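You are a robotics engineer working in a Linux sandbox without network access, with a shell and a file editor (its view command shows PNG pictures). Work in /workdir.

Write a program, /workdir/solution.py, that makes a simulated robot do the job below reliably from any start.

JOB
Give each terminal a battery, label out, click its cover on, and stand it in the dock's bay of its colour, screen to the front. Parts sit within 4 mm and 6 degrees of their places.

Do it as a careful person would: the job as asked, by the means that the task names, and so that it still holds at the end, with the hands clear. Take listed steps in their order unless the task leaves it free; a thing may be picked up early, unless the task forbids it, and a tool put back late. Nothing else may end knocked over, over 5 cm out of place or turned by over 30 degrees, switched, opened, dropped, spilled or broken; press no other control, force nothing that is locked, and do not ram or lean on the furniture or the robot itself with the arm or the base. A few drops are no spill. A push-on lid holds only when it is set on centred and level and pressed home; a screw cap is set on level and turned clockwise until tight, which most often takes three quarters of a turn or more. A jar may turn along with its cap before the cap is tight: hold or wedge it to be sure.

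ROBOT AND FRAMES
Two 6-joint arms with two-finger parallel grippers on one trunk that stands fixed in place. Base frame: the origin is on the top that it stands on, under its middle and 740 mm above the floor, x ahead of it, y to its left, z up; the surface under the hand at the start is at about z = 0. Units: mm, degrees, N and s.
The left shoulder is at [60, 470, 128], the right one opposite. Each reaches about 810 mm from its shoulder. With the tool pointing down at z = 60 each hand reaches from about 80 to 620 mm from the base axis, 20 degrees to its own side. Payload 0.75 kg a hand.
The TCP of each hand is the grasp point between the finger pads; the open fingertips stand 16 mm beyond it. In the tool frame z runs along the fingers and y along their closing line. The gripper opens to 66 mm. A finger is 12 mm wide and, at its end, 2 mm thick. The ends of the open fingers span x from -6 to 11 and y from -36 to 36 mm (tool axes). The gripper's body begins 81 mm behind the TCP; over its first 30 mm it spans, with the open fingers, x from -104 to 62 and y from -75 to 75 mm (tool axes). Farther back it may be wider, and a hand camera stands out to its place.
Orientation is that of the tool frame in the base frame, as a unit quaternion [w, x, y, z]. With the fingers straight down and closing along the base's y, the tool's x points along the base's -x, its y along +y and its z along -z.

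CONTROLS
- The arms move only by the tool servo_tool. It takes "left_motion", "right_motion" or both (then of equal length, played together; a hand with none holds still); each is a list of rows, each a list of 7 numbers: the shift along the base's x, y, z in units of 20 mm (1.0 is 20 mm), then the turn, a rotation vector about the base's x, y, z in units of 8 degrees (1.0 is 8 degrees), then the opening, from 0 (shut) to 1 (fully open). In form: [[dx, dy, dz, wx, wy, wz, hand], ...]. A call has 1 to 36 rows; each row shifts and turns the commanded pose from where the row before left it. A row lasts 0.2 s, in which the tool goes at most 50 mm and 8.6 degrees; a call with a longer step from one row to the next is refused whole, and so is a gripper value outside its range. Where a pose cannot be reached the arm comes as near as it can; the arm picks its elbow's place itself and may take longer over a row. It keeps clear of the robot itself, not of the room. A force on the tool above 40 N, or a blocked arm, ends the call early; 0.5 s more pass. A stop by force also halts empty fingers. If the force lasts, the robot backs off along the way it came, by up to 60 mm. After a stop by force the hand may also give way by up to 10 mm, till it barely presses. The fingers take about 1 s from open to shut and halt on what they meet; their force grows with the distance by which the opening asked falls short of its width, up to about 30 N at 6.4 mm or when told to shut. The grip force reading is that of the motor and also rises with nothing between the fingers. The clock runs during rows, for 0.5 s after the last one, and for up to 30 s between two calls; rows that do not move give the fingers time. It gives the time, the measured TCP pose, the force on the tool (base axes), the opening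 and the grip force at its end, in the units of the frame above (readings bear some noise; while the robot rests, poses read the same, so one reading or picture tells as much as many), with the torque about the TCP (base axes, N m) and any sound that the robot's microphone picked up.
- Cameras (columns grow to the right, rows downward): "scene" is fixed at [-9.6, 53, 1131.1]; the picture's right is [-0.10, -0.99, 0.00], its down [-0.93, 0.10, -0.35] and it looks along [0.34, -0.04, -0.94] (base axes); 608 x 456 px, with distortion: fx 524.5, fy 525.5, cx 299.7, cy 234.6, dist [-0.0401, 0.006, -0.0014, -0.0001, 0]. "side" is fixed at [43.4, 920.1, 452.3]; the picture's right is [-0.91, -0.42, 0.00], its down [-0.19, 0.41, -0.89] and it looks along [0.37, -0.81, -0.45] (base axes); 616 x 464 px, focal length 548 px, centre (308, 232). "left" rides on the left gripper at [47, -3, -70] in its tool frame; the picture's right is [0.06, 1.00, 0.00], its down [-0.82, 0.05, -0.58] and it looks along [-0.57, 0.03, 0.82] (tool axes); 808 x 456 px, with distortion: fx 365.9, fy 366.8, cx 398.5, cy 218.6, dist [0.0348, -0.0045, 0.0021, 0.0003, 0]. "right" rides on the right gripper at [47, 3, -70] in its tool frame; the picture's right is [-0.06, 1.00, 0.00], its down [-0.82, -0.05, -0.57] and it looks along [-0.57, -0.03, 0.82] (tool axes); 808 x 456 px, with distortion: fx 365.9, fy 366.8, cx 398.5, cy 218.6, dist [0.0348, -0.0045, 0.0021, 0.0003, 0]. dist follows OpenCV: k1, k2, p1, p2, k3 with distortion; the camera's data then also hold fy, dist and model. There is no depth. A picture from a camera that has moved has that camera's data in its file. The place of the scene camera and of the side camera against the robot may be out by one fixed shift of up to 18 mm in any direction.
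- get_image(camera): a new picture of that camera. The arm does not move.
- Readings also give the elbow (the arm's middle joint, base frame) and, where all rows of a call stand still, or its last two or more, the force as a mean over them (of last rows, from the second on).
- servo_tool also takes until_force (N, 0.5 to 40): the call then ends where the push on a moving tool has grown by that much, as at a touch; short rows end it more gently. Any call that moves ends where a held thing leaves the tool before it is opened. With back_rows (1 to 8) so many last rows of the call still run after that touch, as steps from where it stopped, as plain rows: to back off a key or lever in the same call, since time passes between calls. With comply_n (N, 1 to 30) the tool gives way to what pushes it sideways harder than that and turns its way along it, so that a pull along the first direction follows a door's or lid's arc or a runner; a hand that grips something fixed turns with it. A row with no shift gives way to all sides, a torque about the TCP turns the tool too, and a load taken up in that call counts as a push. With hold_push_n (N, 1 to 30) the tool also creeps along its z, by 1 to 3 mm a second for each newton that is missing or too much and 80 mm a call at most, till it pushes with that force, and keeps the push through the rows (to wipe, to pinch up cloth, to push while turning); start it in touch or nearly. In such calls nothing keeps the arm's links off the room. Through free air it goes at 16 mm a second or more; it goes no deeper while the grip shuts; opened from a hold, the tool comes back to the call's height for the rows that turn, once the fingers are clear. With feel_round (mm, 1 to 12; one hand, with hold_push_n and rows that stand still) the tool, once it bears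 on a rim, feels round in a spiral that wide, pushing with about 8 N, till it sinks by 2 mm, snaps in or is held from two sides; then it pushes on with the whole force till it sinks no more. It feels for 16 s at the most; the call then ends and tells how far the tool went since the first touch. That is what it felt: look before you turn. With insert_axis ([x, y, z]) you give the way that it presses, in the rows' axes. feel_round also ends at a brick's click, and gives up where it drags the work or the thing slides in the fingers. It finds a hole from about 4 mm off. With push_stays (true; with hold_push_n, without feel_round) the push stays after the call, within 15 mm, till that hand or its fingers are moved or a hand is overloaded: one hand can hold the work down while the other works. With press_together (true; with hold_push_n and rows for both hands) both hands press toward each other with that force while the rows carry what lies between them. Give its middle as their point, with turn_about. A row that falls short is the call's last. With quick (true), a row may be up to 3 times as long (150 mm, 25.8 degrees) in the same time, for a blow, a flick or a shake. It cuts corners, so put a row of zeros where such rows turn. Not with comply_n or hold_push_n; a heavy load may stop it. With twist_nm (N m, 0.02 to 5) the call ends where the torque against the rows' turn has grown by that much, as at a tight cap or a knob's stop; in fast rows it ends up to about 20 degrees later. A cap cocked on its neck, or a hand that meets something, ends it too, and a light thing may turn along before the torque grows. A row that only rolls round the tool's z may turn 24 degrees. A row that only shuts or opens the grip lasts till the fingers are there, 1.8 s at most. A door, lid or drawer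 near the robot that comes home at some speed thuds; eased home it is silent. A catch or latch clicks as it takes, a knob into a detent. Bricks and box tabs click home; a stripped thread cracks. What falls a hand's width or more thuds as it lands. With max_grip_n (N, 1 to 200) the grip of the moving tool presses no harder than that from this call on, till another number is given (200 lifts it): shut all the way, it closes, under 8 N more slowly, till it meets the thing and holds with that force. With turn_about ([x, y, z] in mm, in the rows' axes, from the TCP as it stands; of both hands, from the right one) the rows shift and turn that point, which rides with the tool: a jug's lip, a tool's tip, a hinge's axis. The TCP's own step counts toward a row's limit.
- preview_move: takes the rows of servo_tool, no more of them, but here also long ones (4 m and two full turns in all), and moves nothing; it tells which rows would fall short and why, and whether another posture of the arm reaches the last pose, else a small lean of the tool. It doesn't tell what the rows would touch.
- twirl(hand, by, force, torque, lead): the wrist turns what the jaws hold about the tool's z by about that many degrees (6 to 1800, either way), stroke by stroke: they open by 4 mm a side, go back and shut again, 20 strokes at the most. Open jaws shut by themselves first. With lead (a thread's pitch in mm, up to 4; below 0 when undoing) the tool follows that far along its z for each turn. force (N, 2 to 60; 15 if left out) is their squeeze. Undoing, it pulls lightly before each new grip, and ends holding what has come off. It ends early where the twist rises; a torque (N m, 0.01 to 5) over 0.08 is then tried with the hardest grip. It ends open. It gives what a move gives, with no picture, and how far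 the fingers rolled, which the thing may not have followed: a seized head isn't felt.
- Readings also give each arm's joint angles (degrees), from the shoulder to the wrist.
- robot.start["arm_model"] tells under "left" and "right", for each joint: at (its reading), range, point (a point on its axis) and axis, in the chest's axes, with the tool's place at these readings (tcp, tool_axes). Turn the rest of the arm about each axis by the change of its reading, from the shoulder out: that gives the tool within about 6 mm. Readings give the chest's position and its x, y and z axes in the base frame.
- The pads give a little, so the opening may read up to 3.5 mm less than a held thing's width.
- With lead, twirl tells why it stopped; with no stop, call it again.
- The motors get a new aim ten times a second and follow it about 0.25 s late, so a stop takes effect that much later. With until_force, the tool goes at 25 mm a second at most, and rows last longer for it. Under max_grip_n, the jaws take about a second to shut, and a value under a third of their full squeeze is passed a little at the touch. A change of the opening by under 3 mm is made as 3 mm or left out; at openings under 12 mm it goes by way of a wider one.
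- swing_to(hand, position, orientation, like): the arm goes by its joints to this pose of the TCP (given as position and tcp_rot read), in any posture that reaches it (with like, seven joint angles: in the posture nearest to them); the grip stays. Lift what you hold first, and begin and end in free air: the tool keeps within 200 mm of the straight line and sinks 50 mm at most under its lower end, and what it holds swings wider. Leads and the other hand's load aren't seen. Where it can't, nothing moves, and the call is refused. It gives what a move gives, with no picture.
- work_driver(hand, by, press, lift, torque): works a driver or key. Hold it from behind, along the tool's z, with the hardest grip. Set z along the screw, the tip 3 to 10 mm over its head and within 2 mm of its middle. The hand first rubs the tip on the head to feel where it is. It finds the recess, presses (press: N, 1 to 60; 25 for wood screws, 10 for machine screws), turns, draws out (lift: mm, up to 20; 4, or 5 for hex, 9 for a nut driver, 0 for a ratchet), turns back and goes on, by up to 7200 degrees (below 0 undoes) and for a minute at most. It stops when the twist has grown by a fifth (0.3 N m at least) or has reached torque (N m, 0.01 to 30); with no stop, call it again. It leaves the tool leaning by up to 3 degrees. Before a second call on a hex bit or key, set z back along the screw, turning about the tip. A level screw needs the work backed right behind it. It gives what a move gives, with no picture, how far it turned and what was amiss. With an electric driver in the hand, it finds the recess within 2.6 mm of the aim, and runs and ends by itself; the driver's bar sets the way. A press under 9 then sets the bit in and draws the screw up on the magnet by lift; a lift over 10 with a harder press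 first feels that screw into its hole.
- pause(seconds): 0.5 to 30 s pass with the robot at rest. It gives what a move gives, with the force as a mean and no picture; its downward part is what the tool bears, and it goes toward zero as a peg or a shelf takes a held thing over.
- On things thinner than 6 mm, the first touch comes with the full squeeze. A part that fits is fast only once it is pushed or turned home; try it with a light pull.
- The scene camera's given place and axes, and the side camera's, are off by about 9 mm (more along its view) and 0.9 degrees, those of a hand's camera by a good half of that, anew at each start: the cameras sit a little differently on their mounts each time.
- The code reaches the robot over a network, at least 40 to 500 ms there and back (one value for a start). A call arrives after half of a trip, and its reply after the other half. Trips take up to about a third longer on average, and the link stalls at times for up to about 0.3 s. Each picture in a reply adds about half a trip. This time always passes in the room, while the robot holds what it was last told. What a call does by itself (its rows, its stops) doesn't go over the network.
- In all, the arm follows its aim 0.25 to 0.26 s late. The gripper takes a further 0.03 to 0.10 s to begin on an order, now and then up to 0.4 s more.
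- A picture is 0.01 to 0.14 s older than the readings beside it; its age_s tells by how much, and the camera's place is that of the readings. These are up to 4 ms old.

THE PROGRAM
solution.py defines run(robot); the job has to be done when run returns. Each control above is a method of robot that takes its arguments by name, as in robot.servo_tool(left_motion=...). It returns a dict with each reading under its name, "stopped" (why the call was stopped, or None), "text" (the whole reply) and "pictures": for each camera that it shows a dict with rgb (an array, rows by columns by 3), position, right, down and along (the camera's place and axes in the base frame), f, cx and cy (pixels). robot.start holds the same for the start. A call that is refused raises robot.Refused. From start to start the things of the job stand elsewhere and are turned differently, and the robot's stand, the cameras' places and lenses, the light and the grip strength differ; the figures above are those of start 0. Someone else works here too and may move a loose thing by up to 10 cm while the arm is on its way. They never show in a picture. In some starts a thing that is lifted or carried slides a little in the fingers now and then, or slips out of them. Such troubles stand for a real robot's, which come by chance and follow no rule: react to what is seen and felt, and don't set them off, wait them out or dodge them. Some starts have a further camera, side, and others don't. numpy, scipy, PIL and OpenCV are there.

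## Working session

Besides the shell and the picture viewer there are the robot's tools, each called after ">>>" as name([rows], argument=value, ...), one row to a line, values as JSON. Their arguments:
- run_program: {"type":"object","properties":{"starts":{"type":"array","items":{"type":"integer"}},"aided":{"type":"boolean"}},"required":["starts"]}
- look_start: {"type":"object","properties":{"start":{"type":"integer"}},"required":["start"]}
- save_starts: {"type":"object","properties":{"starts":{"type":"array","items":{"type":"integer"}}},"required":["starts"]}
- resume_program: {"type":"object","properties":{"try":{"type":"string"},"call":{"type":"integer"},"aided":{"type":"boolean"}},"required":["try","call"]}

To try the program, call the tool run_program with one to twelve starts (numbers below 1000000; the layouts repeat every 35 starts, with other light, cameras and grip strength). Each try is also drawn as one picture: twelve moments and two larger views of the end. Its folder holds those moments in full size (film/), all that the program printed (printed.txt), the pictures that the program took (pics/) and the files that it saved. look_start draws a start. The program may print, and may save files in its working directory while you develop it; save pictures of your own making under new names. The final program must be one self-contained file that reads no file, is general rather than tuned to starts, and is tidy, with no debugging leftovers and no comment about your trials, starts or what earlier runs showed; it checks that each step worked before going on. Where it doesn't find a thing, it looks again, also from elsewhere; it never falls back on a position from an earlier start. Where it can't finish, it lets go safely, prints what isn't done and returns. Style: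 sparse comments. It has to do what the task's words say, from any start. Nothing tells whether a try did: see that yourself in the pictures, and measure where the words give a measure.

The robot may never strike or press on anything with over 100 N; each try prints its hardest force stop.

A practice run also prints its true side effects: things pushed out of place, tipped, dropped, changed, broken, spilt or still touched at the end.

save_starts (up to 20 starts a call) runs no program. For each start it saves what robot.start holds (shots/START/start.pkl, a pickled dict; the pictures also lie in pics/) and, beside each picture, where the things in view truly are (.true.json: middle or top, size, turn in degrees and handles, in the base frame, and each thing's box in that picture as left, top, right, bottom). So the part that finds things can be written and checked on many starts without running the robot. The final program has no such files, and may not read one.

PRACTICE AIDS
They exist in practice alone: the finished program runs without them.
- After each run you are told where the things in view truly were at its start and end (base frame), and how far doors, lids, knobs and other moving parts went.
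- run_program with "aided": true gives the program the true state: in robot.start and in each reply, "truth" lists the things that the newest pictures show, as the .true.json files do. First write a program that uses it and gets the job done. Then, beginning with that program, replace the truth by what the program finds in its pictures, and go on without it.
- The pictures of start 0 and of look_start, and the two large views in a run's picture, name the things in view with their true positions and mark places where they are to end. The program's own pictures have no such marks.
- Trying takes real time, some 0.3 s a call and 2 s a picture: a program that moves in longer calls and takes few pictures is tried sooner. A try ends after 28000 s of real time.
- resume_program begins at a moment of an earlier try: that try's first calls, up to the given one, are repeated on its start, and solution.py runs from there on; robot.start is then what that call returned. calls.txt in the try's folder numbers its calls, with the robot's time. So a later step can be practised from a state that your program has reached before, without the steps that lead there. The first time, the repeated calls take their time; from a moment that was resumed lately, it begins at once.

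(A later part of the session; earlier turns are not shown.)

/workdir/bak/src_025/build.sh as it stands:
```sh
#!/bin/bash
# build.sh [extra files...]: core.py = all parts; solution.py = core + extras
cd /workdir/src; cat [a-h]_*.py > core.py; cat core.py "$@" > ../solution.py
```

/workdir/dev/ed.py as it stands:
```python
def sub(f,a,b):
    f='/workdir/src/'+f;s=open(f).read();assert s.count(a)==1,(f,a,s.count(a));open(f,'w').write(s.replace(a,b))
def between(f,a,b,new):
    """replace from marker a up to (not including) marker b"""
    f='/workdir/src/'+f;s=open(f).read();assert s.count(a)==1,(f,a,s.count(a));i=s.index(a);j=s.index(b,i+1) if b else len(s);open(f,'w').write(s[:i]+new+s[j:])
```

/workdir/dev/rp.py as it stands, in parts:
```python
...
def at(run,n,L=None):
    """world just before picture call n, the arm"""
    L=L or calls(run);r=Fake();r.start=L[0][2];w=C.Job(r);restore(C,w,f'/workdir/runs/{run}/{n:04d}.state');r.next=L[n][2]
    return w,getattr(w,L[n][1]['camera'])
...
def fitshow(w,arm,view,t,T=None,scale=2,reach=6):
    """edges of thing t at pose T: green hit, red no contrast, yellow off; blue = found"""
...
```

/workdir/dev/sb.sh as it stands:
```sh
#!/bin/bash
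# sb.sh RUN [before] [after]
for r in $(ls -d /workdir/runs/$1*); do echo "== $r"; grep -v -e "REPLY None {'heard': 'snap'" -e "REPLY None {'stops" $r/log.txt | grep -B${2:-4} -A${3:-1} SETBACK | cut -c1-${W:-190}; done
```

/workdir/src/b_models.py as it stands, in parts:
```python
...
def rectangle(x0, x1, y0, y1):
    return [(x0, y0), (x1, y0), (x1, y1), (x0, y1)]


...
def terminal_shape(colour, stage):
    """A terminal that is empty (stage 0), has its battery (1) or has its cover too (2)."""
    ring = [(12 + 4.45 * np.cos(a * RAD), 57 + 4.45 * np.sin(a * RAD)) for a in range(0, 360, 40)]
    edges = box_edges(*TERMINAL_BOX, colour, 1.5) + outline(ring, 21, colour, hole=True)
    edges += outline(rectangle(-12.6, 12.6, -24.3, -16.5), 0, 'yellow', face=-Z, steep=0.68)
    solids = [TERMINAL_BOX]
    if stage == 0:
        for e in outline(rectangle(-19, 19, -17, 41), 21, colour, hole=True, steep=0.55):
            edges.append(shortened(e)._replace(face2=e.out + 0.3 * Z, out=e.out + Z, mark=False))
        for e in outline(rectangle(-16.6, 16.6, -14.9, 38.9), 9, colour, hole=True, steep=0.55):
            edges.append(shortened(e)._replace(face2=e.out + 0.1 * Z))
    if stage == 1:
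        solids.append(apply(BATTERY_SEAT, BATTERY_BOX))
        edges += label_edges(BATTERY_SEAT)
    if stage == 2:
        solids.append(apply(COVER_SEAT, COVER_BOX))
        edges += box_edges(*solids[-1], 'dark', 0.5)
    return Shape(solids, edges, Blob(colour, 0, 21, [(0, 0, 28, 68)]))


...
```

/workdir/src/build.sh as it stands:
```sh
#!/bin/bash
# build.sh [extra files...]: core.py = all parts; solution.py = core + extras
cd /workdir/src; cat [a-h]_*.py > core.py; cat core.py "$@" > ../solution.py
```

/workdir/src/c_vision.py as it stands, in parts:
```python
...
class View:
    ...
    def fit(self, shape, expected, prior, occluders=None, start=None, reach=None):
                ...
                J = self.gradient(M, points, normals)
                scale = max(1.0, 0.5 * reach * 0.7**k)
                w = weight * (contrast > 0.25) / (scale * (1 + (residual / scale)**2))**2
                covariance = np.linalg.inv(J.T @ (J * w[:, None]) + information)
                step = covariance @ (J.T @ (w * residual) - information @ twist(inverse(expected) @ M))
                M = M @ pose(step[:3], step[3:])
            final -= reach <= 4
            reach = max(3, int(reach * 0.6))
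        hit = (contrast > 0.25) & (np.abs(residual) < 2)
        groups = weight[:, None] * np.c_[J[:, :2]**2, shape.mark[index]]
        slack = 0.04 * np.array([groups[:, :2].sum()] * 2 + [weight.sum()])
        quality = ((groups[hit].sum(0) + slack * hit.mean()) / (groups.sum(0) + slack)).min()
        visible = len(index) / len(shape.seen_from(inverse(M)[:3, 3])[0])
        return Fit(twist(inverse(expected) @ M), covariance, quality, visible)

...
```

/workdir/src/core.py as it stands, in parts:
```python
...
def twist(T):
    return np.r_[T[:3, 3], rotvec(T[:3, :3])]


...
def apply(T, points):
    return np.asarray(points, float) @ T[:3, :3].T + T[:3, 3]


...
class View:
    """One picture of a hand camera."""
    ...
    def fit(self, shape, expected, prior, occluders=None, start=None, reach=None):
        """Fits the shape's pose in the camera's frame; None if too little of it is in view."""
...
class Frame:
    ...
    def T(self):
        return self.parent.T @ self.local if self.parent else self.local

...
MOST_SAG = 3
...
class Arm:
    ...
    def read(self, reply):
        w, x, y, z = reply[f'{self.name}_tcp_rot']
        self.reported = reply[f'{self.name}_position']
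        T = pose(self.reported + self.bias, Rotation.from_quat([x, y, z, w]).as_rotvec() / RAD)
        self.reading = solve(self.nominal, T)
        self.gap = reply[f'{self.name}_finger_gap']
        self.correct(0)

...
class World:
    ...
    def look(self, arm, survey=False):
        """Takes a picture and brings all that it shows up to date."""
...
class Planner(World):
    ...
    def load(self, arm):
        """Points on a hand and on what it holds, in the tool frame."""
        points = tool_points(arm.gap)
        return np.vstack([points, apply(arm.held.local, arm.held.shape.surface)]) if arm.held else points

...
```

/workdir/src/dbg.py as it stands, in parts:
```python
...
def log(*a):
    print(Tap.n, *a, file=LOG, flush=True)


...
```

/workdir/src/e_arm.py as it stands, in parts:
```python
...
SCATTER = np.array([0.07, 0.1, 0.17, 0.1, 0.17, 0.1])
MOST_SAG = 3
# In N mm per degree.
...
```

```bash
cd /workdir; cat > tmp/t.py <<'E'
import glob,re,numpy as np
np.set_printoptions(precision=1,suppress=True)
for f in sorted(glob.glob('/workdir/runs/02[02]_*/log.txt')):
    S=np.array([np.array(m.split(),float) for m in re.findall(r'sag \w+ \[([^\]]*)\]',open(f).read())])
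    if len(S): print(f[14:26],S.min(0),S.max(0))
E
./py tmp/t.py; W=150 dev/sb.sh 025_start2/ 0 0 >/dev/null; grep -v "sag\|align" runs/025_start2/log.txt | awk '/SLIP/{c++} c>=2' | head -50 | cut -c1-150
```

```text
137 SLIP green terminal 2 [224.7  64.1 118.7  28.8  43.  122. ]
139 SETBACK slip
144 look l +.._.+++++. 1.4s
146 look l ++.+...+... 1.0s
149 look r ++.x...+... 0.3s
152 look l ++.++....+. 1.2s
155 look r +....+..+++ 0.4s
158 look l +++++...... 0.4s
160 look r +....++.+++ 0.5s
162 look l ++.+...+... 0.4s
164 look r ...+.+++++. 0.4s
166 look l ++.+....... 0.3s
168 look r +....++..+. 0.4s
170 look l +++++...... 0.4s
172 look r +....++.+++ 0.3s
175 look l +..+.+++++. 0.3s
177 look l ++.+....... 0.5s
177 found green terminal [ 164.7  119.8   32.8 -165.2   70.3   -3.3] 180 False
177 pick green terminal left [ 165.9  119.5   32.6 -165.6   70.5    0. ] [ -0.  -5.   1.  -0.   0. -90.]
179 look l ...+....... 0.1s
181 look l ...x....... 0.1s
181 SETBACK the green terminal is not where it was
186 look l +..+.+++++. 1.3s
188 look l ++.+....... 0.3s
188 found green terminal [ 165.1  119.5   32.5 -164.7   69.9   -0.3] 180 False
188 pick green terminal left [ 165.4  120.    32.6 -165.7   70.3    0. ] [ -0.  -5.   1.  -0.   0. -90.]
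190 look l ...+....... 0.1s
192 look l ...x....... 0.1s
192 SETBACK the green terminal is not where it was
197 look l +..+.+.+++. 1.5s
199 look l ++.+....... 0.5s
199 found green terminal [ 165.1  119.6   32.5 -164.7   69.9   -0.7] 180 False
199 pick green terminal left [ 165.5  120.1   32.6 -165.7   70.3    0. ] [ -0.  -5.   1.  -0.   0. -90.]
201 look l ...+....... 0.1s
203 look l ...x....... 0.1s
203 SETBACK the green terminal is not where it was
208 look l +..+.+.+++. 1.3s
210 look l ++.+....... 0.3s
210 found green terminal [ 165.1  119.8   32.5 -164.8   70.    -0.8] 180 False
210 pick green terminal left [ 165.6  120.2   32.6 -165.7   70.3    0. ] [ -0.  -5.   1.  -0.   0. -90.]
212 look l ...+....... 0.1s
214 look l ...x....... 0.1s
214 SETBACK the green terminal is not where it was
219 look l +..+.+++++. 1.2s
221 look l ++.+.+..... 0.5s
221 found green terminal [ 165.2  119.8   32.4 -164.7   69.9   -0.8] 180 False
221 pick green terminal left [ 165.7  120.2   32.6 -165.7   70.3    0. ] [ -0.  -5.   1.  -0.   0. -90.]
223 look l ...+....... 0.1s
225 look l ...x....... 0.1s
225 SETBACK the green terminal is not where it wasgrep: /workdir/runs/025_start2/0004.jpg/log.txt: Not a directory
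grep: /workdir/runs/025_start2/0004.state/log.txt: Not a directory
grep: /workdir/runs/025_start2/0007.jpg/log.txt: Not a directory
grep: /workdir/runs/025_start2/0007.state/log.txt: Not a directory
grep: /workdir/runs/025_start2/0010.jpg/log.txt: Not a directory
grep: /workdir/runs/025_start2/0010.state/log.txt: Not a directory
grep: /workdir/runs/025_start2/0012.jpg/log.txt: Not a directory
grep: /workdir/runs/025_start2/0012.state/log.txt: Not a directory
grep: /workdir/runs/025_start2/0014.jpg/log.txt: Not a directory
grep: /workdir/runs/025_start2/0014.state/log.txt: Not a directory
grep: /workdir/runs/025_start2/0016.jpg/log.txt: Not a directory
grep: /workdir/runs/025_start2/0016.state/log.txt: Not a directory
grep: /workdir/runs/025_start2/0018.jpg/log.txt: Not a directory
grep: /workdir/runs/025_start2/0018.state/log.txt: Not a directory
grep: /workdir/runs/025_start2/0020.jpg/log.txt: Not a directory
grep: /workdir/runs/025_start2/0020.state/log.txt: Not a directory
grep: /workdir/runs/025_start2/0022.jpg/log.txt: Not a directory
grep: /workdir/runs/025_start2/0022.state/log.txt: Not a directory
grep: /workdir/runs/025_start2/0024.jpg/log.txt: Not a directory
grep: /workdir/runs/025_start2/0024.state/log.txt: Not a directory
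grep: /workdir/runs/025_start2/0027.jpg/log.txt: Not a directory
grep: /workdir/runs/025_start2/0027.state/log.txt: Not a directory
grep: /workdir/runs/025_start2/0029.jpg/log.txt: Not a directory
grep: /workdir/runs/025_start2/0029.state/log.txt: Not a directory
grep: /workdir/runs/025_start2/0031.jpg/log.txt: Not a directory
grep: /workdir/runs/025_start2/0031.state/log.txt: Not a directory
grep: /workdir/runs/025_start2/0033.jpg/log.txt: Not a directory
grep: /workdir/runs/025_start2/0033.state/log.txt: Not a directory
grep: /workdir/runs/025_start2/0035.jpg/log.txt: Not a directory
grep: /workdir/runs/025_start2/0035.state/log.txt: Not a directory
grep: /workdir/runs/025_start2/0038.jpg/log.txt: Not a directory
grep: /workdir/runs/025_start2/0038.state/log.txt: Not a directory
grep: /workdir/runs/025_start2/0040.jpg/log.txt: Not a directory
grep: /workdir/runs/025_start2/0040.state/log.txt: Not a directory
grep: /workdir/runs/025_start2/0042.jpg/log.txt: Not a directory
grep: /workdir/runs/025_start2/0042.state/log.txt: Not a directory
grep: /workdir/runs/025_start2/0046.jpg/log.txt: Not a directory
grep: /workdir/runs/025_start2/0046.state/log.txt: Not a directory
grep: /workdir/runs/025_start2/0049.jpg/log.txt: Not a directory
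grep: /workdir/runs/025_start2/0049.state/log.txt: Not a directory
grep: /workdir/runs/025_start2/0051.jpg/log.txt: Not a directory
grep: /workdir/runs/025_start2/0051.state/log.txt: Not a directory
grep: /workdir/runs/025_start2/0053.jpg/log.txt: Not a directory
grep: /workdir/runs/025_start2/0053.state/log.txt: Not a directory
grep: /workdir/runs/025_start2/0056.jpg/log.txt: Not a directory
grep: /workdir/runs/025_start2/0056.state/log.txt: Not a directory
grep: /workdir/runs/025_start2/0059.jpg/log.txt: Not a directory
grep: /workdir/runs/025_start2/0059.state/log.txt: Not a directory
grep: /workdir/runs/025_start2/0061.jpg/log.txt: Not a directory
grep: /workdir/runs/025_start2/0061.state/log.txt: Not a directory
grep: /workdir/runs/025_start2/0063.jpg/log.txt: Not a directory
grep: /workdir/runs/025_start2/0063.state/log.txt: Not a directory
grep: /workdir/runs/025_start2/0065.jpg/log.txt: Not a directory
grep: /workdir/runs/025_start2/0065.state/log.txt: Not a directory
grep: /workdir/runs/025_start2/0068.jpg/log.txt: Not a directory
grep: /workdir/runs/025_start2/0068.state/log.txt: Not a directory
grep: /workdir/runs/025_start2/0071.jpg/log.txt: Not a directory
grep: /workdir/runs/025_start2/0071.state/log.txt: Not a directory
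grep: /workdir/runs/025_start2/0073.jpg/log.txt: Not a directory
grep: /workdir/runs/025_start2/0073.state/log.txt: Not a directory
grep: /workdir/runs/025_start2/0075.jpg/log.txt: Not a directory
grep: /workdir/runs/025_start2/0075.state/log.txt: Not a directory
grep: /workdir/runs/025_start2/0078.jpg/log.txt: Not a directory
grep: /workdir/runs/025_start2/0078.state/log.txt: Not a directory
grep: /workdir/runs/025_start2/0081.jpg/log.txt: Not a directory
grep: /workdir/runs/025_start2/0081.state/log.txt: Not a directory
grep: /workdir/runs/025_start2/0083.jpg/log.txt: Not a directory
grep: /workdir/runs/025_start2/0083.state/log.txt: Not a directory
grep: /workdir/runs/025_start2/0085.jpg/log.txt: Not a directory
grep: /workdir/runs/025_start2/0085.state/log.txt: Not a directory
grep: /workdir/runs/025_start2/0087.jpg/log.txt: Not a directory
grep: /workdir/runs/025_start2/0087.state/log.txt: Not a directory
grep: /workdir/runs/025_start2/0089.jpg/log.txt: Not a directory
grep: /workdir/runs/025_start2/0089.state/log.txt: Not a directory
grep: /workdir/runs/025_start2/0091.jpg/log.txt: Not a directory
grep: /workdir/runs/025_start2/0091.state/log.txt: Not a directory
grep: /workdir/runs/025_start2/0093.jpg/log.txt: Not a directory
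grep: /workdir/runs/025_start2/0093.state/log.txt: Not a directory
grep: /workdir/runs/025_start2/0098.jpg/log.txt: Not a directory
grep: /workdir/runs/025_start2/0098.state/log.txt: Not a directory
grep: /workdir/runs/025_start2/0102.jpg/log.txt: Not a directory
grep: /workdir/runs/025_start2/0102.state/log.txt: Not a directory
grep: /workdir/runs/025_start2/0104.jpg/log.txt: Not a directory
grep: /workdir/runs/025_start2/0104.state/log.txt: Not a directory
grep: /workdir/runs/025_start2/0106.jpg/log.txt: Not a directory
grep: /workdir/runs/025_start2/0106.state/log.txt: Not a directory
grep: /workdir/runs/025_start2/0108.jpg/log.txt: Not a directory
grep: /workdir/runs/025_start2/0108.state/log.txt: Not a directory
grep: /workdir/runs/025_start2/0110.jpg/log.txt: Not a directory
grep: /workdir/runs/025_start2/0110.state/log.txt: Not a directory
grep: /workdir/runs/025_start2/0113.jpg/log.txt: Not a directory
grep: /workdir/runs/025_start2/0113.state/log.txt: Not a directory
grep: /workdir/runs/025_start2/0122.jpg/log.txt: Not a directory
grep: /workdir/runs/025_start2/0122.state/log.txt: Not a directory
grep: /workdir/runs/025_start2/0124.jpg/log.txt: Not a directory
grep: /workdir/runs/025_start2/0124.state/log.txt: Not a directory
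grep: /workdir/runs/025_start2/0127.jpg/log.txt: Not a directory
grep: /workdir/runs/025_start2/0127.state/log.txt: Not a directory
grep: /workdir/runs/025_start2/0129.jpg/log.txt: Not a directory
grep: /workdir/runs/025_start2/0129.state/log.txt: Not a directory
grep: /workdir/runs/025_start2/0131.jpg/log.txt: Not a directory
grep: /workdir/runs/025_start2/0131.state/log.txt: Not a directory
grep: /workdir/runs/025_start2/0133.jpg/log.txt: Not a directory
grep: /workdir/runs/025_start2/0133.state/log.txt: Not a directory
grep: /workdir/runs/025_start2/0136.jpg/log.txt: Not a directory
grep: /workdir/runs/025_start2/0136.state/log.txt: Not a directory
grep: /workdir/runs/025_start2/0144.jpg/log.txt: Not a directory
grep: /workdir/runs/025_start2/0144.state/log.txt: Not a directory
grep: /workdir/runs/025_start2/0146.jpg/log.txt: Not a directory
grep: /workdir/runs/025_start2/0146.state/log.txt: Not a directory
grep: /workdir/runs/025_start2/0149.jpg/log.txt: Not a directory
grep: /workdir/runs/025_start2/0149.state/log.txt: Not a directory
grep: /workdir/runs/025_start2/0152.jpg/log.txt: Not a directory
grep: /workdir/runs/025_start2/0152.state/log.txt: Not a directory
grep: /workdir/runs/025_start2/0155.jpg/log.txt: Not a directory
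grep: /workdir/runs/025_start2/0155.state/log.txt: Not a directory
grep: /workdir/runs/025_start2/0158.jpg/log.txt: Not a directory
grep: /workdir/runs/025_start2/0158.state/log.txt: Not a directory
grep: /workdir/runs/025_start2/0160.jpg/log.txt: Not a directory
grep: /workdir/runs/025_start2/0160.state/log.txt: Not a directory
grep: /workdir/runs/025_start2/0162.jpg/log.txt: Not a directory
grep: /workdir/runs/025_start2/0162.state/log.txt: Not a directory
grep: /workdir/runs/025_start2/0164.jpg/log.txt: Not a directory
grep: /workdir/runs/025_start2/0164.state/log.txt: Not a directory
grep: /workdir/runs/025_start2/0166.jpg/log.txt: Not a directory
grep: /workdir/runs/025_start2/0166.state/log.txt: Not a directory
grep: /workdir/runs/025_start2/0168.jpg/log.txt: Not a directory
grep: /workdir/runs/025_start2/0168.state/log.txt: Not a directory
grep: /workdir/runs/025_start2/0170.jpg/log.txt: Not a directory
grep: /workdir/runs/025_start2/0170.state/log.txt: Not a directory
grep: /workdir/runs/025_start2/0172.jpg/log.txt: Not a directory
grep: /workdir/runs/025_start2/0172.state/log.txt: Not a directory
grep: /workdir/runs/025_start2/0175.jpg/log.txt: Not a directory
grep: /workdir/runs/025_start2/0175.state/log.txt: Not a directory
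grep: /workdir/runs/025_start2/0177.jpg/log.txt: Not a directory
grep: /workdir/runs/025_start2/0177.state/log.txt: Not a directory
grep: /workdir/runs/025_start2/0179.jpg/log.txt: Not a directory
grep: /workdir/runs/025_start2/0179.state/log.txt: Not a directory
grep: /workdir/runs/025_start2/0181.jpg/log.txt: Not a directory
grep: /workdir/runs/025_start2/0181.state/log.txt: Not a directory
grep: /workdir/runs/025_start2/0186.jpg/log.txt: Not a directory
grep: /workdir/runs/025_start2/0186.state/log.txt: Not a directory
grep: /workdir/runs/025_start2/0188.jpg/log.txt: Not a directory
grep: /workdir/runs/025_start2/0188.state/log.txt: Not a directory
grep: /workdir/runs/025_start2/0190.jpg/log.txt: Not a directory
grep: /workdir/runs/025_start2/0190.state/log.txt: Not a directory
grep: /workdir/runs/025_start2/0192.jpg/log.txt: Not a directory
grep: /workdir/runs/025_start2/0192.state/log.txt: Not a directory
grep: /workdir/runs/025_start2/0197.jpg/log.txt: Not a directory
grep: /workdir/runs/025_start2/0197.state/log.txt: Not a directory
grep: /workdir/runs/025_start2/0199.jpg/log.txt: Not a directory
grep: /workdir/runs/025_start2/0199.state/log.txt: Not a directory
grep: /workdir/runs/025_start2/0201.jpg/log.txt: Not a directory
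grep: /workdir/runs/025_start2/0201.state/log.txt: Not a directory
grep: /workdir/runs/025_start2/0203.jpg/log.txt: Not a directory
grep: /workdir/runs/025_start2/0203.state/log.txt: Not a directory
grep: /workdir/runs/025_start2/0208.jpg/log.txt: Not a directory
grep: /workdir/runs/025_start2/0208.state/log.txt: Not a directory
grep: /workdir/runs/025_start2/0210.jpg/log.txt: Not a directory
grep: /workdir/runs/025_start2/0210.state/log.txt: Not a directory
grep: /workdir/runs/025_start2/0212.jpg/log.txt: Not a directory
grep: /workdir/runs/025_start2/0212.state/log.txt: Not a directory
grep: /workdir/runs/025_start2/0214.jpg/log.txt: Not a directory
grep: /workdir/runs/025_start2/0214.state/log.txt: Not a directory
grep: /workdir/runs/025_start2/0219.jpg/log.txt: Not a directory
grep: /workdir/runs/025_start2/0219.state/log.txt: Not a directory
grep: /workdir/runs/025_start2/0221.jpg/log.txt: Not a directory
grep: /workdir/runs/025_start2/0221.state/log.txt: Not a directory
grep: /workdir/runs/025_start2/0223.jpg/log.txt: Not a directory
grep: /workdir/runs/025_start2/0223.state/log.txt: Not a directory
grep: /workdir/runs/025_start2/0225.jpg/log.txt: Not a directory
grep: /workdir/runs/025_start2/0225.state/log.txt: Not a directory
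grep: /workdir/runs/025_start2/0230.jpg/log.txt: Not a directory
grep: /workdir/runs/025_start2/0230.state/log.txt: Not a directory
grep: /workdir/runs/025_start2/0232.jpg/log.txt: Not a directory
grep: /workdir/runs/025_start2/0232.state/log.txt: Not a directory
grep: /workdir/runs/025_start2/0234.jpg/log.txt: Not a directory
grep: /workdir/runs/025_start2/0234.state/log.txt: Not a directory
grep: /workdir/runs/025_start2/0236.jpg/log.txt: Not a directory
grep: /workdir/runs/025_start2/0236.state/log.txt: Not a directory
grep: /workdir/runs/025_start2/0241.jpg/log.txt: Not a directory
grep: /workdir/runs/025_start2/0241.state/log.txt: Not a directory
grep: /workdir/runs/025_start2/0243.jpg/log.txt: Not a directory
grep: /workdir/runs/025_start2/0243.state/log.txt: Not a directory
grep: /workdir/runs/025_start2/0245.jpg/log.txt: Not a directory
grep: /workdir/runs/025_start2/0245.state/log.txt: Not a directory
grep: /workdir/runs/025_start2/0247.jpg/log.txt: Not a directory
grep: /workdir/runs/025_start2/0247.state/log.txt: Not a directory
grep: /workdir/runs/025_start2/0252.jpg/log.txt: Not a directory
grep: /workdir/runs/025_start2/0252.state/log.txt: Not a directory
grep: /workdir/runs/025_start2/0254.jpg/log.txt: Not a directory
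grep: /workdir/runs/025_start2/0254.state/log.txt: Not a directory
grep: /workdir/runs/025_start2/0256.jpg/log.txt: Not a directory
grep: /workdir/runs/025_start2/0256.state/log.txt: Not a directory
grep: /workdir/runs/025_start2/0258.jpg/log.txt: Not a directory
grep: /workdir/runs/025_start2/0258.state/log.txt: Not a directory
grep: /workdir/runs/025_start2/0260.jpg/log.txt: Not a directory
grep: /workdir/runs/025_start2/0260.state/log.txt: Not a directory
grep: /workdir/runs/025_start2/0265.jpg/log.txt: Not a directory
grep: /workdir/runs/025_start2/0265.state/log.txt: Not a directory
grep: /workdir/runs/025_start2/0267.jpg/log.txt: Not a directory
grep: /workdir/runs/025_start2/0267.state/log.txt: Not a directory
grep: /workdir/runs/025_start2/0269.jpg/log.txt: Not a directory
grep: /workdir/runs/025_start2/0269.state/log.txt: Not a directory
grep: /workdir/runs/025_start2/0271.jpg/log.txt: Not a directory
grep: /workdir/runs/025_start2/0271.state/log.txt: Not a directory
grep: /workdir/runs/025_start2/0273.jpg/log.txt: Not a directory
grep: /workdir/runs/025_start2/0273.state/log.txt: Not a directory
grep: /workdir/runs/025_start2/0278.jpg/log.txt: Not a directory
grep: /workdir/runs/025_start2/0278.state/log.txt: Not a directory
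grep: /workdir/runs/025_start2/0280.jpg/log.txt: Not a directory
< truncated lines 212-292 >
...og.txt: Not a directory
grep: /workdir/runs/025_start2/0383.jpg/log.txt: Not a directory
grep: /workdir/runs/025_start2/0383.state/log.txt: Not a directory
grep: /workdir/runs/025_start2/0386.jpg/log.txt: Not a directory
grep: /workdir/runs/025_start2/0386.state/log.txt: Not a directory
grep: /workdir/runs/025_start2/0388.jpg/log.txt: Not a directory
grep: /workdir/runs/025_start2/0388.state/log.txt: Not a directory
grep: /workdir/runs/025_start2/0390.jpg/log.txt: Not a directory
grep: /workdir/runs/025_start2/0390.state/log.txt: Not a directory
grep: /workdir/runs/025_start2/0392.jpg/log.txt: Not a directory
grep: /workdir/runs/025_start2/0392.state/log.txt: Not a directory
grep: /workdir/runs/025_start2/0394.jpg/log.txt: Not a directory
grep: /workdir/runs/025_start2/0394.state/log.txt: Not a directory
grep: /workdir/runs/025_start2/0396.jpg/log.txt: Not a directory
grep: /workdir/runs/025_start2/0396.state/log.txt: Not a directory
grep: /workdir/runs/025_start2/0399.jpg/log.txt: Not a directory
grep: /workdir/runs/025_start2/0399.state/log.txt: Not a directory
grep: /workdir/runs/025_start2/0401.jpg/log.txt: Not a directory
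grep: /workdir/runs/025_start2/0401.state/log.txt: Not a directory
grep: /workdir/runs/025_start2/0403.jpg/log.txt: Not a directory
grep: /workdir/runs/025_start2/0403.state/log.txt: Not a directory
grep: /workdir/runs/025_start2/0405.jpg/log.txt: Not a directory
grep: /workdir/runs/025_start2/0405.state/log.txt: Not a directory
grep: /workdir/runs/025_start2/0408.jpg/log.txt: Not a directory
grep: /workdir/runs/025_start2/0408.state/log.txt: Not a directory
grep: /workdir/runs/025_start2/0410.jpg/log.txt: Not a directory
grep: /workdir/runs/025_start2/0410.state/log.txt: Not a directory
grep: /workdir/runs/025_start2/0412.jpg/log.txt: Not a directory
grep: /workdir/runs/025_start2/0412.state/log.txt: Not a directory
grep: /workdir/runs/025_start2/0416.jpg/log.txt: Not a directory
grep: /workdir/runs/025_start2/0416.state/log.txt: Not a directory
grep: /workdir/runs/025_start2/0419.jpg/log.txt: Not a directory
grep: /workdir/runs/025_start2/0419.state/log.txt: Not a directory
grep: /workdir/runs/025_start2/0421.jpg/log.txt: Not a directory
grep: /workdir/runs/025_start2/0421.state/log.txt: Not a directory
grep: /workdir/runs/025_start2/0423.jpg/log.txt: Not a directory
grep: /workdir/runs/025_start2/0423.state/log.txt: Not a directory
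grep: /workdir/runs/025_start2/0426.jpg/log.txt: Not a directory
grep: /workdir/runs/025_start2/0426.state/log.txt: Not a directory
grep: /workdir/runs/025_start2/0429.jpg/log.txt: Not a directory
grep: /workdir/runs/025_start2/0429.state/log.txt: Not a directory
grep: /workdir/runs/025_start2/0431.jpg/log.txt: Not a directory
grep: /workdir/runs/025_start2/0431.state/log.txt: Not a directory
grep: /workdir/runs/025_start2/0433.jpg/log.txt: Not a directory
grep: /workdir/runs/025_start2/0433.state/log.txt: Not a directory
grep: /workdir/runs/025_start2/0435.jpg/log.txt: Not a directory
grep: /workdir/runs/025_start2/0435.state/log.txt: Not a directory
grep: /workdir/runs/025_start2/0438.jpg/log.txt: Not a directory
grep: /workdir/runs/025_start2/0438.state/log.txt: Not a directory
grep: /workdir/runs/025_start2/0441.jpg/log.txt: Not a directory
grep: /workdir/runs/025_start2/0441.state/log.txt: Not a directory
grep: /workdir/runs/025_start2/0443.jpg/log.txt: Not a directory
grep: /workdir/runs/025_start2/0443.state/log.txt: Not a directory
grep: /workdir/runs/025_start2/0445.jpg/log.txt: Not a directory
grep: /workdir/runs/025_start2/0445.state/log.txt: Not a directory
grep: /workdir/runs/025_start2/0447.jpg/log.txt: Not a directory
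grep: /workdir/runs/025_start2/0447.state/log.txt: Not a directory
grep: /workdir/runs/025_start2/0449.jpg/log.txt: Not a directory
grep: /workdir/runs/025_start2/0449.state/log.txt: Not a directory
grep: /workdir/runs/025_start2/0451.jpg/log.txt: Not a directory
grep: /workdir/runs/025_start2/0451.state/log.txt: Not a directory
grep: /workdir/runs/025_start2/0454.jpg/log.txt: Not a directory
grep: /workdir/runs/025_start2/0454.state/log.txt: Not a directory
grep: /workdir/runs/025_start2/0457.jpg/log.txt: Not a directory
grep: /workdir/runs/025_start2/0457.state/log.txt: Not a directory
grep: /workdir/runs/025_start2/0459.jpg/log.txt: Not a directory
grep: /workdir/runs/025_start2/0459.state/log.txt: Not a directory
grep: /workdir/runs/025_start2/0461.jpg/log.txt: Not a directory
grep: /workdir/runs/025_start2/0461.state/log.txt: Not a directory
grep: /workdir/runs/025_start2/0466.jpg/log.txt: Not a directory
grep: /workdir/runs/025_start2/0466.state/log.txt: Not a directory
grep: /workdir/runs/025_start2/0470.jpg/log.txt: Not a directory
grep: /workdir/runs/025_start2/0470.state/log.txt: Not a directory
grep: /workdir/runs/025_start2/0472.jpg/log.txt: Not a directory
grep: /workdir/runs/025_start2/0472.state/log.txt: Not a directory
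grep: /workdir/runs/025_start2/0474.jpg/log.txt: Not a directory
grep: /workdir/runs/025_start2/0474.state/log.txt: Not a directory
grep: /workdir/runs/025_start2/0477.jpg/log.txt: Not a directory
grep: /workdir/runs/025_start2/0477.state/log.txt: Not a directory
grep: /workdir/runs/025_start2/0486.jpg/log.txt: Not a directory
grep: /workdir/runs/025_start2/0486.state/log.txt: Not a directory
grep: /workdir/runs/025_start2/0488.jpg/log.txt: Not a directory
grep: /workdir/runs/025_start2/0488.state/log.txt: Not a directory
grep: /workdir/runs/025_start2/0491.jpg/log.txt: Not a directory
grep: /workdir/runs/025_start2/0491.state/log.txt: Not a directory
grep: /workdir/runs/025_start2/0494.jpg/log.txt: Not a directory
grep: /workdir/runs/025_start2/0494.state/log.txt: Not a directory
grep: /workdir/runs/025_start2/0497.jpg/log.txt: Not a directory
grep: /workdir/runs/025_start2/0497.state/log.txt: Not a directory
grep: /workdir/runs/025_start2/0500.jpg/log.txt: Not a directory
grep: /workdir/runs/025_start2/0500.state/log.txt: Not a directory
grep: /workdir/runs/025_start2/0502.jpg/log.txt: Not a directory
grep: /workdir/runs/025_start2/0502.state/log.txt: Not a directory
grep: /workdir/runs/025_start2/0504.jpg/log.txt: Not a directory
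grep: /workdir/runs/025_start2/0504.state/log.txt: Not a directory
grep: /workdir/runs/025_start2/0506.jpg/log.txt: Not a directory
grep: /workdir/runs/025_start2/0506.state/log.txt: Not a directory
grep: /workdir/runs/025_start2/0508.jpg/log.txt: Not a directory
grep: /workdir/runs/025_start2/0508.state/log.txt: Not a directory
grep: /workdir/runs/025_start2/0510.jpg/log.txt: Not a directory
grep: /workdir/runs/025_start2/0510.state/log.txt: Not a directory
grep: /workdir/runs/025_start2/0512.jpg/log.txt: Not a directory
grep: /workdir/runs/025_start2/0512.state/log.txt: Not a directory
grep: /workdir/runs/025_start2/0514.jpg/log.txt: Not a directory
grep: /workdir/runs/025_start2/0514.state/log.txt: Not a directory
grep: /workdir/runs/025_start2/0517.jpg/log.txt: Not a directory
grep: /workdir/runs/025_start2/0517.state/log.txt: Not a directory
grep: /workdir/runs/025_start2/0519.jpg/log.txt: Not a directory
grep: /workdir/runs/025_start2/0519.state/log.txt: Not a directory
grep: /workdir/runs/025_start2/0522.jpg/log.txt: Not a directory
grep: /workdir/runs/025_start2/0522.state/log.txt: Not a directory
grep: /workdir/runs/025_start2/0525.jpg/log.txt: Not a directory
grep: /workdir/runs/025_start2/0525.state/log.txt: Not a directory
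grep: /workdir/runs/025_start2/0527.jpg/log.txt: Not a directory
grep: /workdir/runs/025_start2/0527.state/log.txt: Not a directory
grep: /workdir/runs/025_start2/0529.jpg/log.txt: Not a directory
grep: /workdir/runs/025_start2/0529.state/log.txt: Not a directory
grep: /workdir/runs/025_start2/0534.jpg/log.txt: Not a directory
grep: /workdir/runs/025_start2/0534.state/log.txt: Not a directory
grep: /workdir/runs/025_start2/0536.jpg/log.txt: Not a directory
grep: /workdir/runs/025_start2/0536.state/log.txt: Not a directory
grep: /workdir/runs/025_start2/0539.jpg/log.txt: Not a directory
grep: /workdir/runs/025_start2/0539.state/log.txt: Not a directory
grep: /workdir/runs/025_start2/0542.jpg/log.txt: Not a directory
grep: /workdir/runs/025_start2/0542.state/log.txt: Not a directory
grep: /workdir/runs/025_start2/0545.jpg/log.txt: Not a directory
grep: /workdir/runs/025_start2/0545.state/log.txt: Not a directory
grep: /workdir/runs/025_start2/0548.jpg/log.txt: Not a directory
grep: /workdir/runs/025_start2/0548.state/log.txt: Not a directory
grep: /workdir/runs/025_start2/0550.jpg/log.txt: Not a directory
grep: /workdir/runs/025_start2/0550.state/log.txt: Not a directory
grep: /workdir/runs/025_start2/0552.jpg/log.txt: Not a directory
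grep: /workdir/runs/025_start2/0552.state/log.txt: Not a directory
grep: /workdir/runs/025_start2/0554.jpg/log.txt: Not a directory
grep: /workdir/runs/025_start2/0554.state/log.txt: Not a directory
grep: /workdir/runs/025_start2/0556.jpg/log.txt: Not a directory
grep: /workdir/runs/025_start2/0556.state/log.txt: Not a directory
grep: /workdir/runs/025_start2/0558.jpg/log.txt: Not a directory
grep: /workdir/runs/025_start2/0558.state/log.txt: Not a directory
grep: /workdir/runs/025_start2/0560.jpg/log.txt: Not a directory
grep: /workdir/runs/025_start2/0560.state/log.txt: Not a directory
grep: /workdir/runs/025_start2/0562.jpg/log.txt: Not a directory
grep: /workdir/runs/025_start2/0562.state/log.txt: Not a directory
grep: /workdir/runs/025_start2/0565.jpg/log.txt: Not a directory
grep: /workdir/runs/025_start2/0565.state/log.txt: Not a directory
grep: /workdir/runs/025_start2/0567.jpg/log.txt: Not a directory
grep: /workdir/runs/025_start2/0567.state/log.txt: Not a directory
grep: /workdir/runs/025_start2/0570.jpg/log.txt: Not a directory
grep: /workdir/runs/025_start2/0570.state/log.txt: Not a directory
grep: /workdir/runs/025_start2/0576.jpg/log.txt: Not a directory
grep: /workdir/runs/025_start2/0576.state/log.txt: Not a directory
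grep: /workdir/runs/025_start2/0578.jpg/log.txt: Not a directory
grep: /workdir/runs/025_start2/0578.state/log.txt: Not a directory
grep: /workdir/runs/025_start2/0580.jpg/log.txt: Not a directory
grep: /workdir/runs/025_start2/0580.state/log.txt: Not a directory
grep: /workdir/runs/025_start2/0582.jpg/log.txt: Not a directory
grep: /workdir/runs/025_start2/0582.state/log.txt: Not a directory
grep: /workdir/runs/025_start2/0584.jpg/log.txt: Not a directory
grep: /workdir/runs/025_start2/0584.state/log.txt: Not a directory
grep: /workdir/runs/025_start2/0586.jpg/log.txt: Not a directory
grep: /workdir/runs/025_start2/0586.state/log.txt: Not a directory
grep: /workdir/runs/025_start2/0588.jpg/log.txt: Not a directory
grep: /workdir/runs/025_start2/0588.state/log.txt: Not a directory
grep: /workdir/runs/025_start2/0590.jpg/log.txt: Not a directory
grep: /workdir/runs/025_start2/0590.state/log.txt: Not a directory
grep: /workdir/runs/025_start2/0592.jpg/log.txt: Not a directory
grep: /workdir/runs/025_start2/0592.state/log.txt: Not a directory
grep: /workdir/runs/025_start2/0597.jpg/log.txt: Not a directory
grep: /workdir/runs/025_start2/0597.state/log.txt: Not a directory
grep: /workdir/runs/025_start2/0599.jpg/log.txt: Not a directory
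grep: /workdir/runs/025_start2/0599.state/log.txt: Not a directory
grep: /workdir/runs/025_start2/0601.jpg/log.txt: Not a directory
grep: /workdir/runs/025_start2/0601.state/log.txt: Not a directory
grep: /workdir/runs/025_start2/0603.jpg/log.txt: Not a directory
grep: /workdir/runs/025_start2/0603.state/log.txt: Not a directory
grep: /workdir/runs/025_start2/0605.jpg/log.txt: Not a directory
grep: /workdir/runs/025_start2/0605.state/log.txt: Not a directory
grep: /workdir/runs/025_start2/0607.jpg/log.txt: Not a directory
grep: /workdir/runs/025_start2/0607.state/log.txt: Not a directory
grep: /workdir/runs/025_start2/0609.jpg/log.txt: Not a directory
grep: /workdir/runs/025_start2/0609.state/log.txt: Not a directory
grep: /workdir/runs/025_start2/0611.jpg/log.txt: Not a directory
grep: /workdir/runs/025_start2/0611.state/log.txt: Not a directory
grep: /workdir/runs/025_start2/0613.jpg/log.txt: Not a directory
grep: /workdir/runs/025_start2/0613.state/log.txt: Not a directory
grep: /workdir/runs/025_start2/0615.jpg/log.txt: Not a directory
grep: /workdir/runs/025_start2/0615.state/log.txt: Not a directory
grep: /workdir/runs/025_start2/0617.jpg/log.txt: Not a directory
grep: /workdir/runs/025_start2/0617.state/log.txt: Not a directory
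grep: /workdir/runs/025_start2/0619.jpg/log.txt: Not a directory
grep: /workdir/runs/025_start2/0619.state/log.txt: Not a directory
grep: /workdir/runs/025_start2/0621.jpg/log.txt: Not a directory
grep: /workdir/runs/025_start2/0621.state/log.txt: Not a directory
grep: /workdir/runs/025_start2/0623.jpg/log.txt: Not a directory
grep: /workdir/runs/025_start2/0623.state/log.txt: Not a directory
grep: /workdir/runs/025_start2/0625.jpg/log.txt: Not a directory
grep: /workdir/runs/025_start2/0625.state/log.txt: Not a directory
grep: /workdir/runs/025_start2/0628.jpg/log.txt: Not a directory
grep: /workdir/runs/025_start2/0628.state/log.txt: Not a directory
grep: /workdir/runs/025_start2/0630.jpg/log.txt: Not a directory
grep: /workdir/runs/025_start2/0630.state/log.txt: Not a directory
grep: /workdir/runs/025_start2/0632.jpg/log.txt: Not a directory
grep: /workdir/runs/025_start2/0632.state/log.txt: Not a directory
grep: /workdir/runs/025_start2/calls.pkl/log.txt: Not a directory
grep: /workdir/runs/025_start2/calls.txt/log.txt: Not a directory
grep: /workdir/runs/025_start2/film/log.txt: No such file or directory
grep: /workdir/runs/025_start2/film.png/log.txt: Not a directory
grep: /workdir/runs/025_start2/log.txt/log.txt: Not a directory
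grep: /workdir/runs/025_start2/pics/log.txt: No such file or directory
grep: /workdir/runs/025_start2/printed.txt/log.txt: Not a directory
grep: /workdir/runs/025_start2/solution.py/log.txt: Not a directory
```

```bash
cd /workdir; cat > dev/sb.sh <<'E'
#!/bin/bash
# sb.sh RUN [before] [after]: setbacks of one run
grep -v -e "REPLY None" -e " sag " /workdir/runs/$1/log.txt 2>/dev/null | grep -B${2:-4} -A${3:-1} SETBACK | cut -c1-${W:-150} | head -${N:-50}
E
cat > dev/lg.sh <<'E'
#!/bin/bash
# lg.sh RUN from to [exclude]: log lines between two calls
grep -v -e "REPLY None" -e " sag " -e "${4:-zzzz}" /workdir/runs/$1/log.txt 2>/dev/null | awk -v a=$2 -v b=$3 '$1>=a && $1<=b' | cut -c1-${W:-150} | head -${N:-50}
E
chmod +x dev/*.sh
cat > tmp/t.py <<'E'
import glob,pickle,numpy as np
np.set_printoptions(precision=1,suppress=True)
S=np.array([np.abs(a['sag']) for f in glob.glob('/workdir/runs/022_start[34]*/*.state') for a in pickle.load(open(f,'rb'))['arms']]);print(S.max(0),np.percentile(S,99,axis=0))
from rp import *
ims=[]
for run,n,i in (('025_start2',179,3),('025_start2',181,3)):
    w,arm=at(run,n);t=w.things[i];T0=t.T.copy();fit=C.View.fit
    def f(s,shape,*a,**k):
        r=fit(s,shape,*a,**k)
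        if shape is t.shape and r: print('   ',r.shift,'q %.2f vis %.2f'%(r.quality,r.visible))
        return r
    C.View.fit=f;print(n,t.name,t.stage,C.twist(T0));v=w.look(arm);C.View.fit=fit
    ims.append(fitshow(w,arm,v,t,None,1))
cv2.imwrite('/workdir/tmp/m.png',np.hstack(ims))
E
./py tmp/t.py 2>&1 | head -20
```

```text
[ 2.1  2.8  4.3 10.3  4.  10.2] [1.4 2.  2.4 4.6 3.1 4.7]
179 green terminal 2 [ 165.9  119.5   32.6 -165.6   70.5    0. ]
    [-0.4  1.1  0.4  0.3 -0.   0.1] q 1.00 vis 0.75
181 green terminal 2 [ 165.1  118.9   32.6 -165.4   70.6   -0.1]
    [-0.1 -0.2 -0.1 -0.  -0.  -0. ] q 0.56 vis 0.75
    [-0.1 -0.3 -0.1 -0.   0.  -0. ] q 0.56 vis 0.75
```

View /workdir/tmp/m.png

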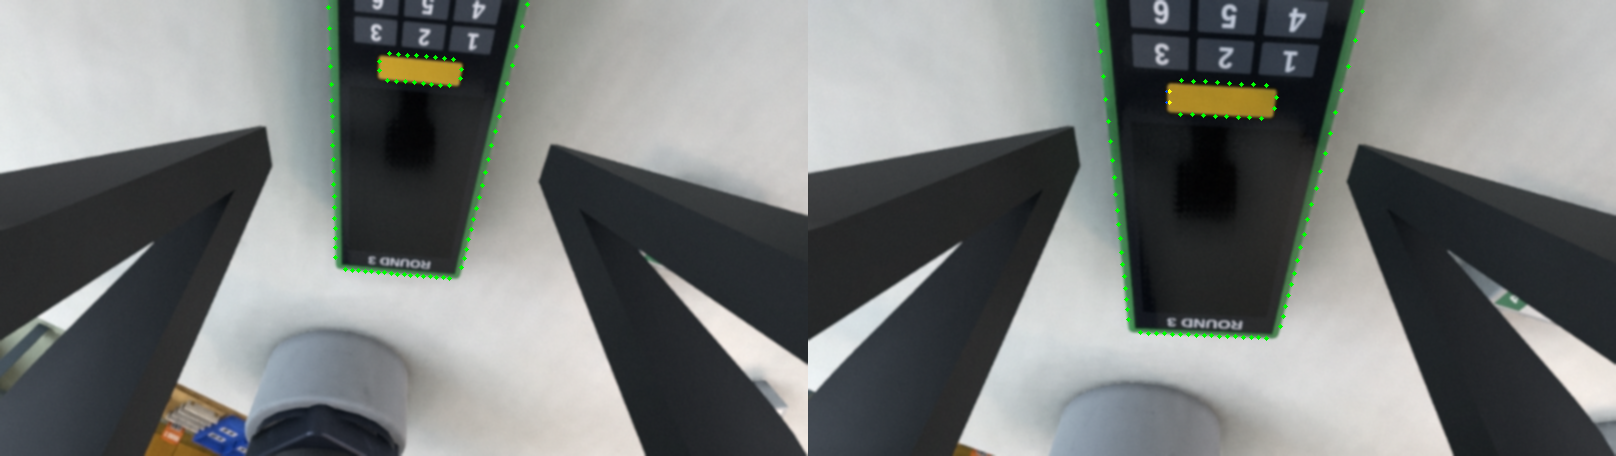

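```bash
cd /workdir; cat > tmp/e.py <<'E'
from ed import *
sub('e_arm.py','MOST_SAG = 3','MOST_SAG = np.array([3, 4, 6, 12, 6, 12])')
sub('b_models.py','rectangle(-12.6, 12.6, -24.3, -16.5)','rectangle(-12.9, 12.9, -24.05, -16.85)')
sub('c_vision.py','''        hit = (contrast > 0.25) & (np.abs(residual) < 2)
''','''        hit = (contrast > 0.25) & (np.abs(residual) < np.clip(0.7 * self.focal[0] / apply(M, points)[:, 2], 2, 3))
''')
E
./py tmp/e.py; src/build.sh; dev/lg.sh 025_start2 530 632 "align\|look" | tail -18; echo; dev/lg.sh 025_start16 300 937 "align\|look\|held\|clasp" | head -42
```

```text
570 SETBACK the blue terminal or its bay is not to be seen
578 found blue terminal [ 252.7 -187.9   32.  -174.9  -38.4    2.1] 180 False
578 pick blue terminal right [ 251.8 -187.6   32.6  175.8   38.6   -0. ] [  0.   50.   10.5  19.6 -19.6  88.4]
592 SETBACK the blue terminal is not where it was
599 found blue terminal [ 251.5 -188.    32.  -175.2  -36.6    1.8] 180 False
599 pick blue terminal right [ 250.8 -187.6   32.6  176.2   36.8   -0. ] [  0.   50.   10.5  19.6 -19.6  88.4]
626 clasp blue terminal 55.8
628 held [-1.4 -0.3  3.4  0.7  5.  -0.1]
632 SETBACK the blue terminal is not where it was
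632 Traceback (most recent call last):

314 bay 20 [-0.2 18.9 -0.7  0.1 -0.3 -0.1] [2.5, -3.4, 1.7]
316 bay -1 [-0.1 -0.3 -0.9  0.1 -0.2 -0.1] [2.3, -1.5, 1.9]
319 docked [-0.3 -1.  -0.1  0.7 -0.   0.1]
319 pick blue terminal left [279.9 284.3   0.   -0.1   0.  -79.1] [ -0.  -11.   20.  127.3 127.3   0. ]
342 put blue terminal [230. -10.   0.   0.   0.  90.]
350 pick battery right [ 541.9 -479.2   -0.     0.    -0.  -120.7] [ -0.   -3.   26.  127.3 127.3   0. ]
379   lowered [-0.5  0.4  6.8  0.1 -0.   0.1] [0.7, 1.9, 2.8]
382 seated battery [-0.2  0.4  0.2  1.3 -0.1  0.1]
383 pick cover right [ 430.5 -403.5    0.     0.     0.1  108.5] [ -0.   -3.   20.  127.3 127.3   0. ]
393 SLIP cover 0 [239.7 -39.1  59.7  -2.1  -1.   92.2]
395 SETBACK slip
405 found cover [234.8 -98.5  -0.6   1.2  -0.   77.6] 0 False
405 pick cover right [234.8 -98.5   0.    0.    0.   77.6] [ -0.   -3.   20.  127.3 127.3   0. ]
426   lowered [ 4.  -0.9  6.4 -0.3 -1.  -0.3] [-0.9, 0.7, 7.5]
435   lowered [-0.1 -0.8  5.8  0.2 -0.4  0.2] [0.9, 2.2, 11.3]
442   lowered [ 1.9 -0.8  5.8  0.1 -0.6 -0.1] [1.1, -1.5, 7.3]
449   lowered [ 0.7 -0.1  5.8  0.1 -0.3  0. ] [1.5, 4.6, 11.9]
450 SETBACK the cover does not go on the blue terminal
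453 put cover [230.  70.   0.   0.   0.  90.]
461 pick cover right [230.1  67.4   0.1  -0.    0.   90. ] [ -0.   -3.   20.  127.3 127.3   0. ]
489   lowered [ 1.7 -0.6  6.1 -0.  -0.6  0.2] [2.8, 4.1, 11.0]
494   lowered [ 0.6 -0.1  5.9  0.  -0.3  0.2] [2.2, 3.4, 12.6]
499   lowered [ 0.4  0.   6.  -0.2 -0.3  0. ] [0.2, 0.0, 10.4]
504   lowered [ 1.9 -0.1  6.1  0.1 -0.6 -0.1] [0.7, 6.2, 12.0]
505 SETBACK the cover does not go on the blue terminal
508 put cover [230.  70.   0.   0.   0.  90.]
516 pick cover right [232.   69.8   0.1   0.    0.   89.9] [ -0.   -3.   20.  127.3 127.3   0. ]
534   lowered [ 0.2 -1.2  6.   0.1 -0.3  0.2] [-0.7, 1.7, 12.5]
549   lowered [ 0.7 -0.   6.1  0.  -0.4 -0. ] [-1.8, -2.9, 9.4]
556 SLIP cover 0 [218.7  -9.4  30.2  -0.1  -0.1  89.9]
558 SETBACK slip
561 put cover [230.  70.   0.   0.   0.  90.]
569 pick cover right [229.9  70.3   0.    0.    0.   89.9] [ -0.   -3.   20.  127.3 127.3   0. ]
585   lowered [-0.2 -0.6  5.8  0.1 -0.3  0.5] [1.5, 3.8, 11.9]
590   lowered [ 1.6 -0.7  6.2  0.1 -0.9 -0.1] [2.5, 2.0, 9.6]
595   lowered [ 1.5 -0.5  6.3 -0.3 -0.8  0. ] [0.5, -1.9, 8.0]
602   lowered [ 1.2  0.2  6.1  0.2 -0.6  0.1] [0.6, 5.6, 11.9]
603 SETBACK the cover does not go on the blue terminal
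606 put cover [230.  70.   0.   0.   0.  90.]
614 pick cover right [230.8  69.5   0.    0.    0.   89.8] [ -0.   -3.   20.  127.3 127.3   0. ]
632   lowered [ 1.4 -1.3  6.   0.1 -0.7  0.1] [2.1, 5.6, 11.4]
637   lowered [-0.6  0.3  6.1 -0.  -0.3  0.1] [0.5, -3.0, 9.1]
```

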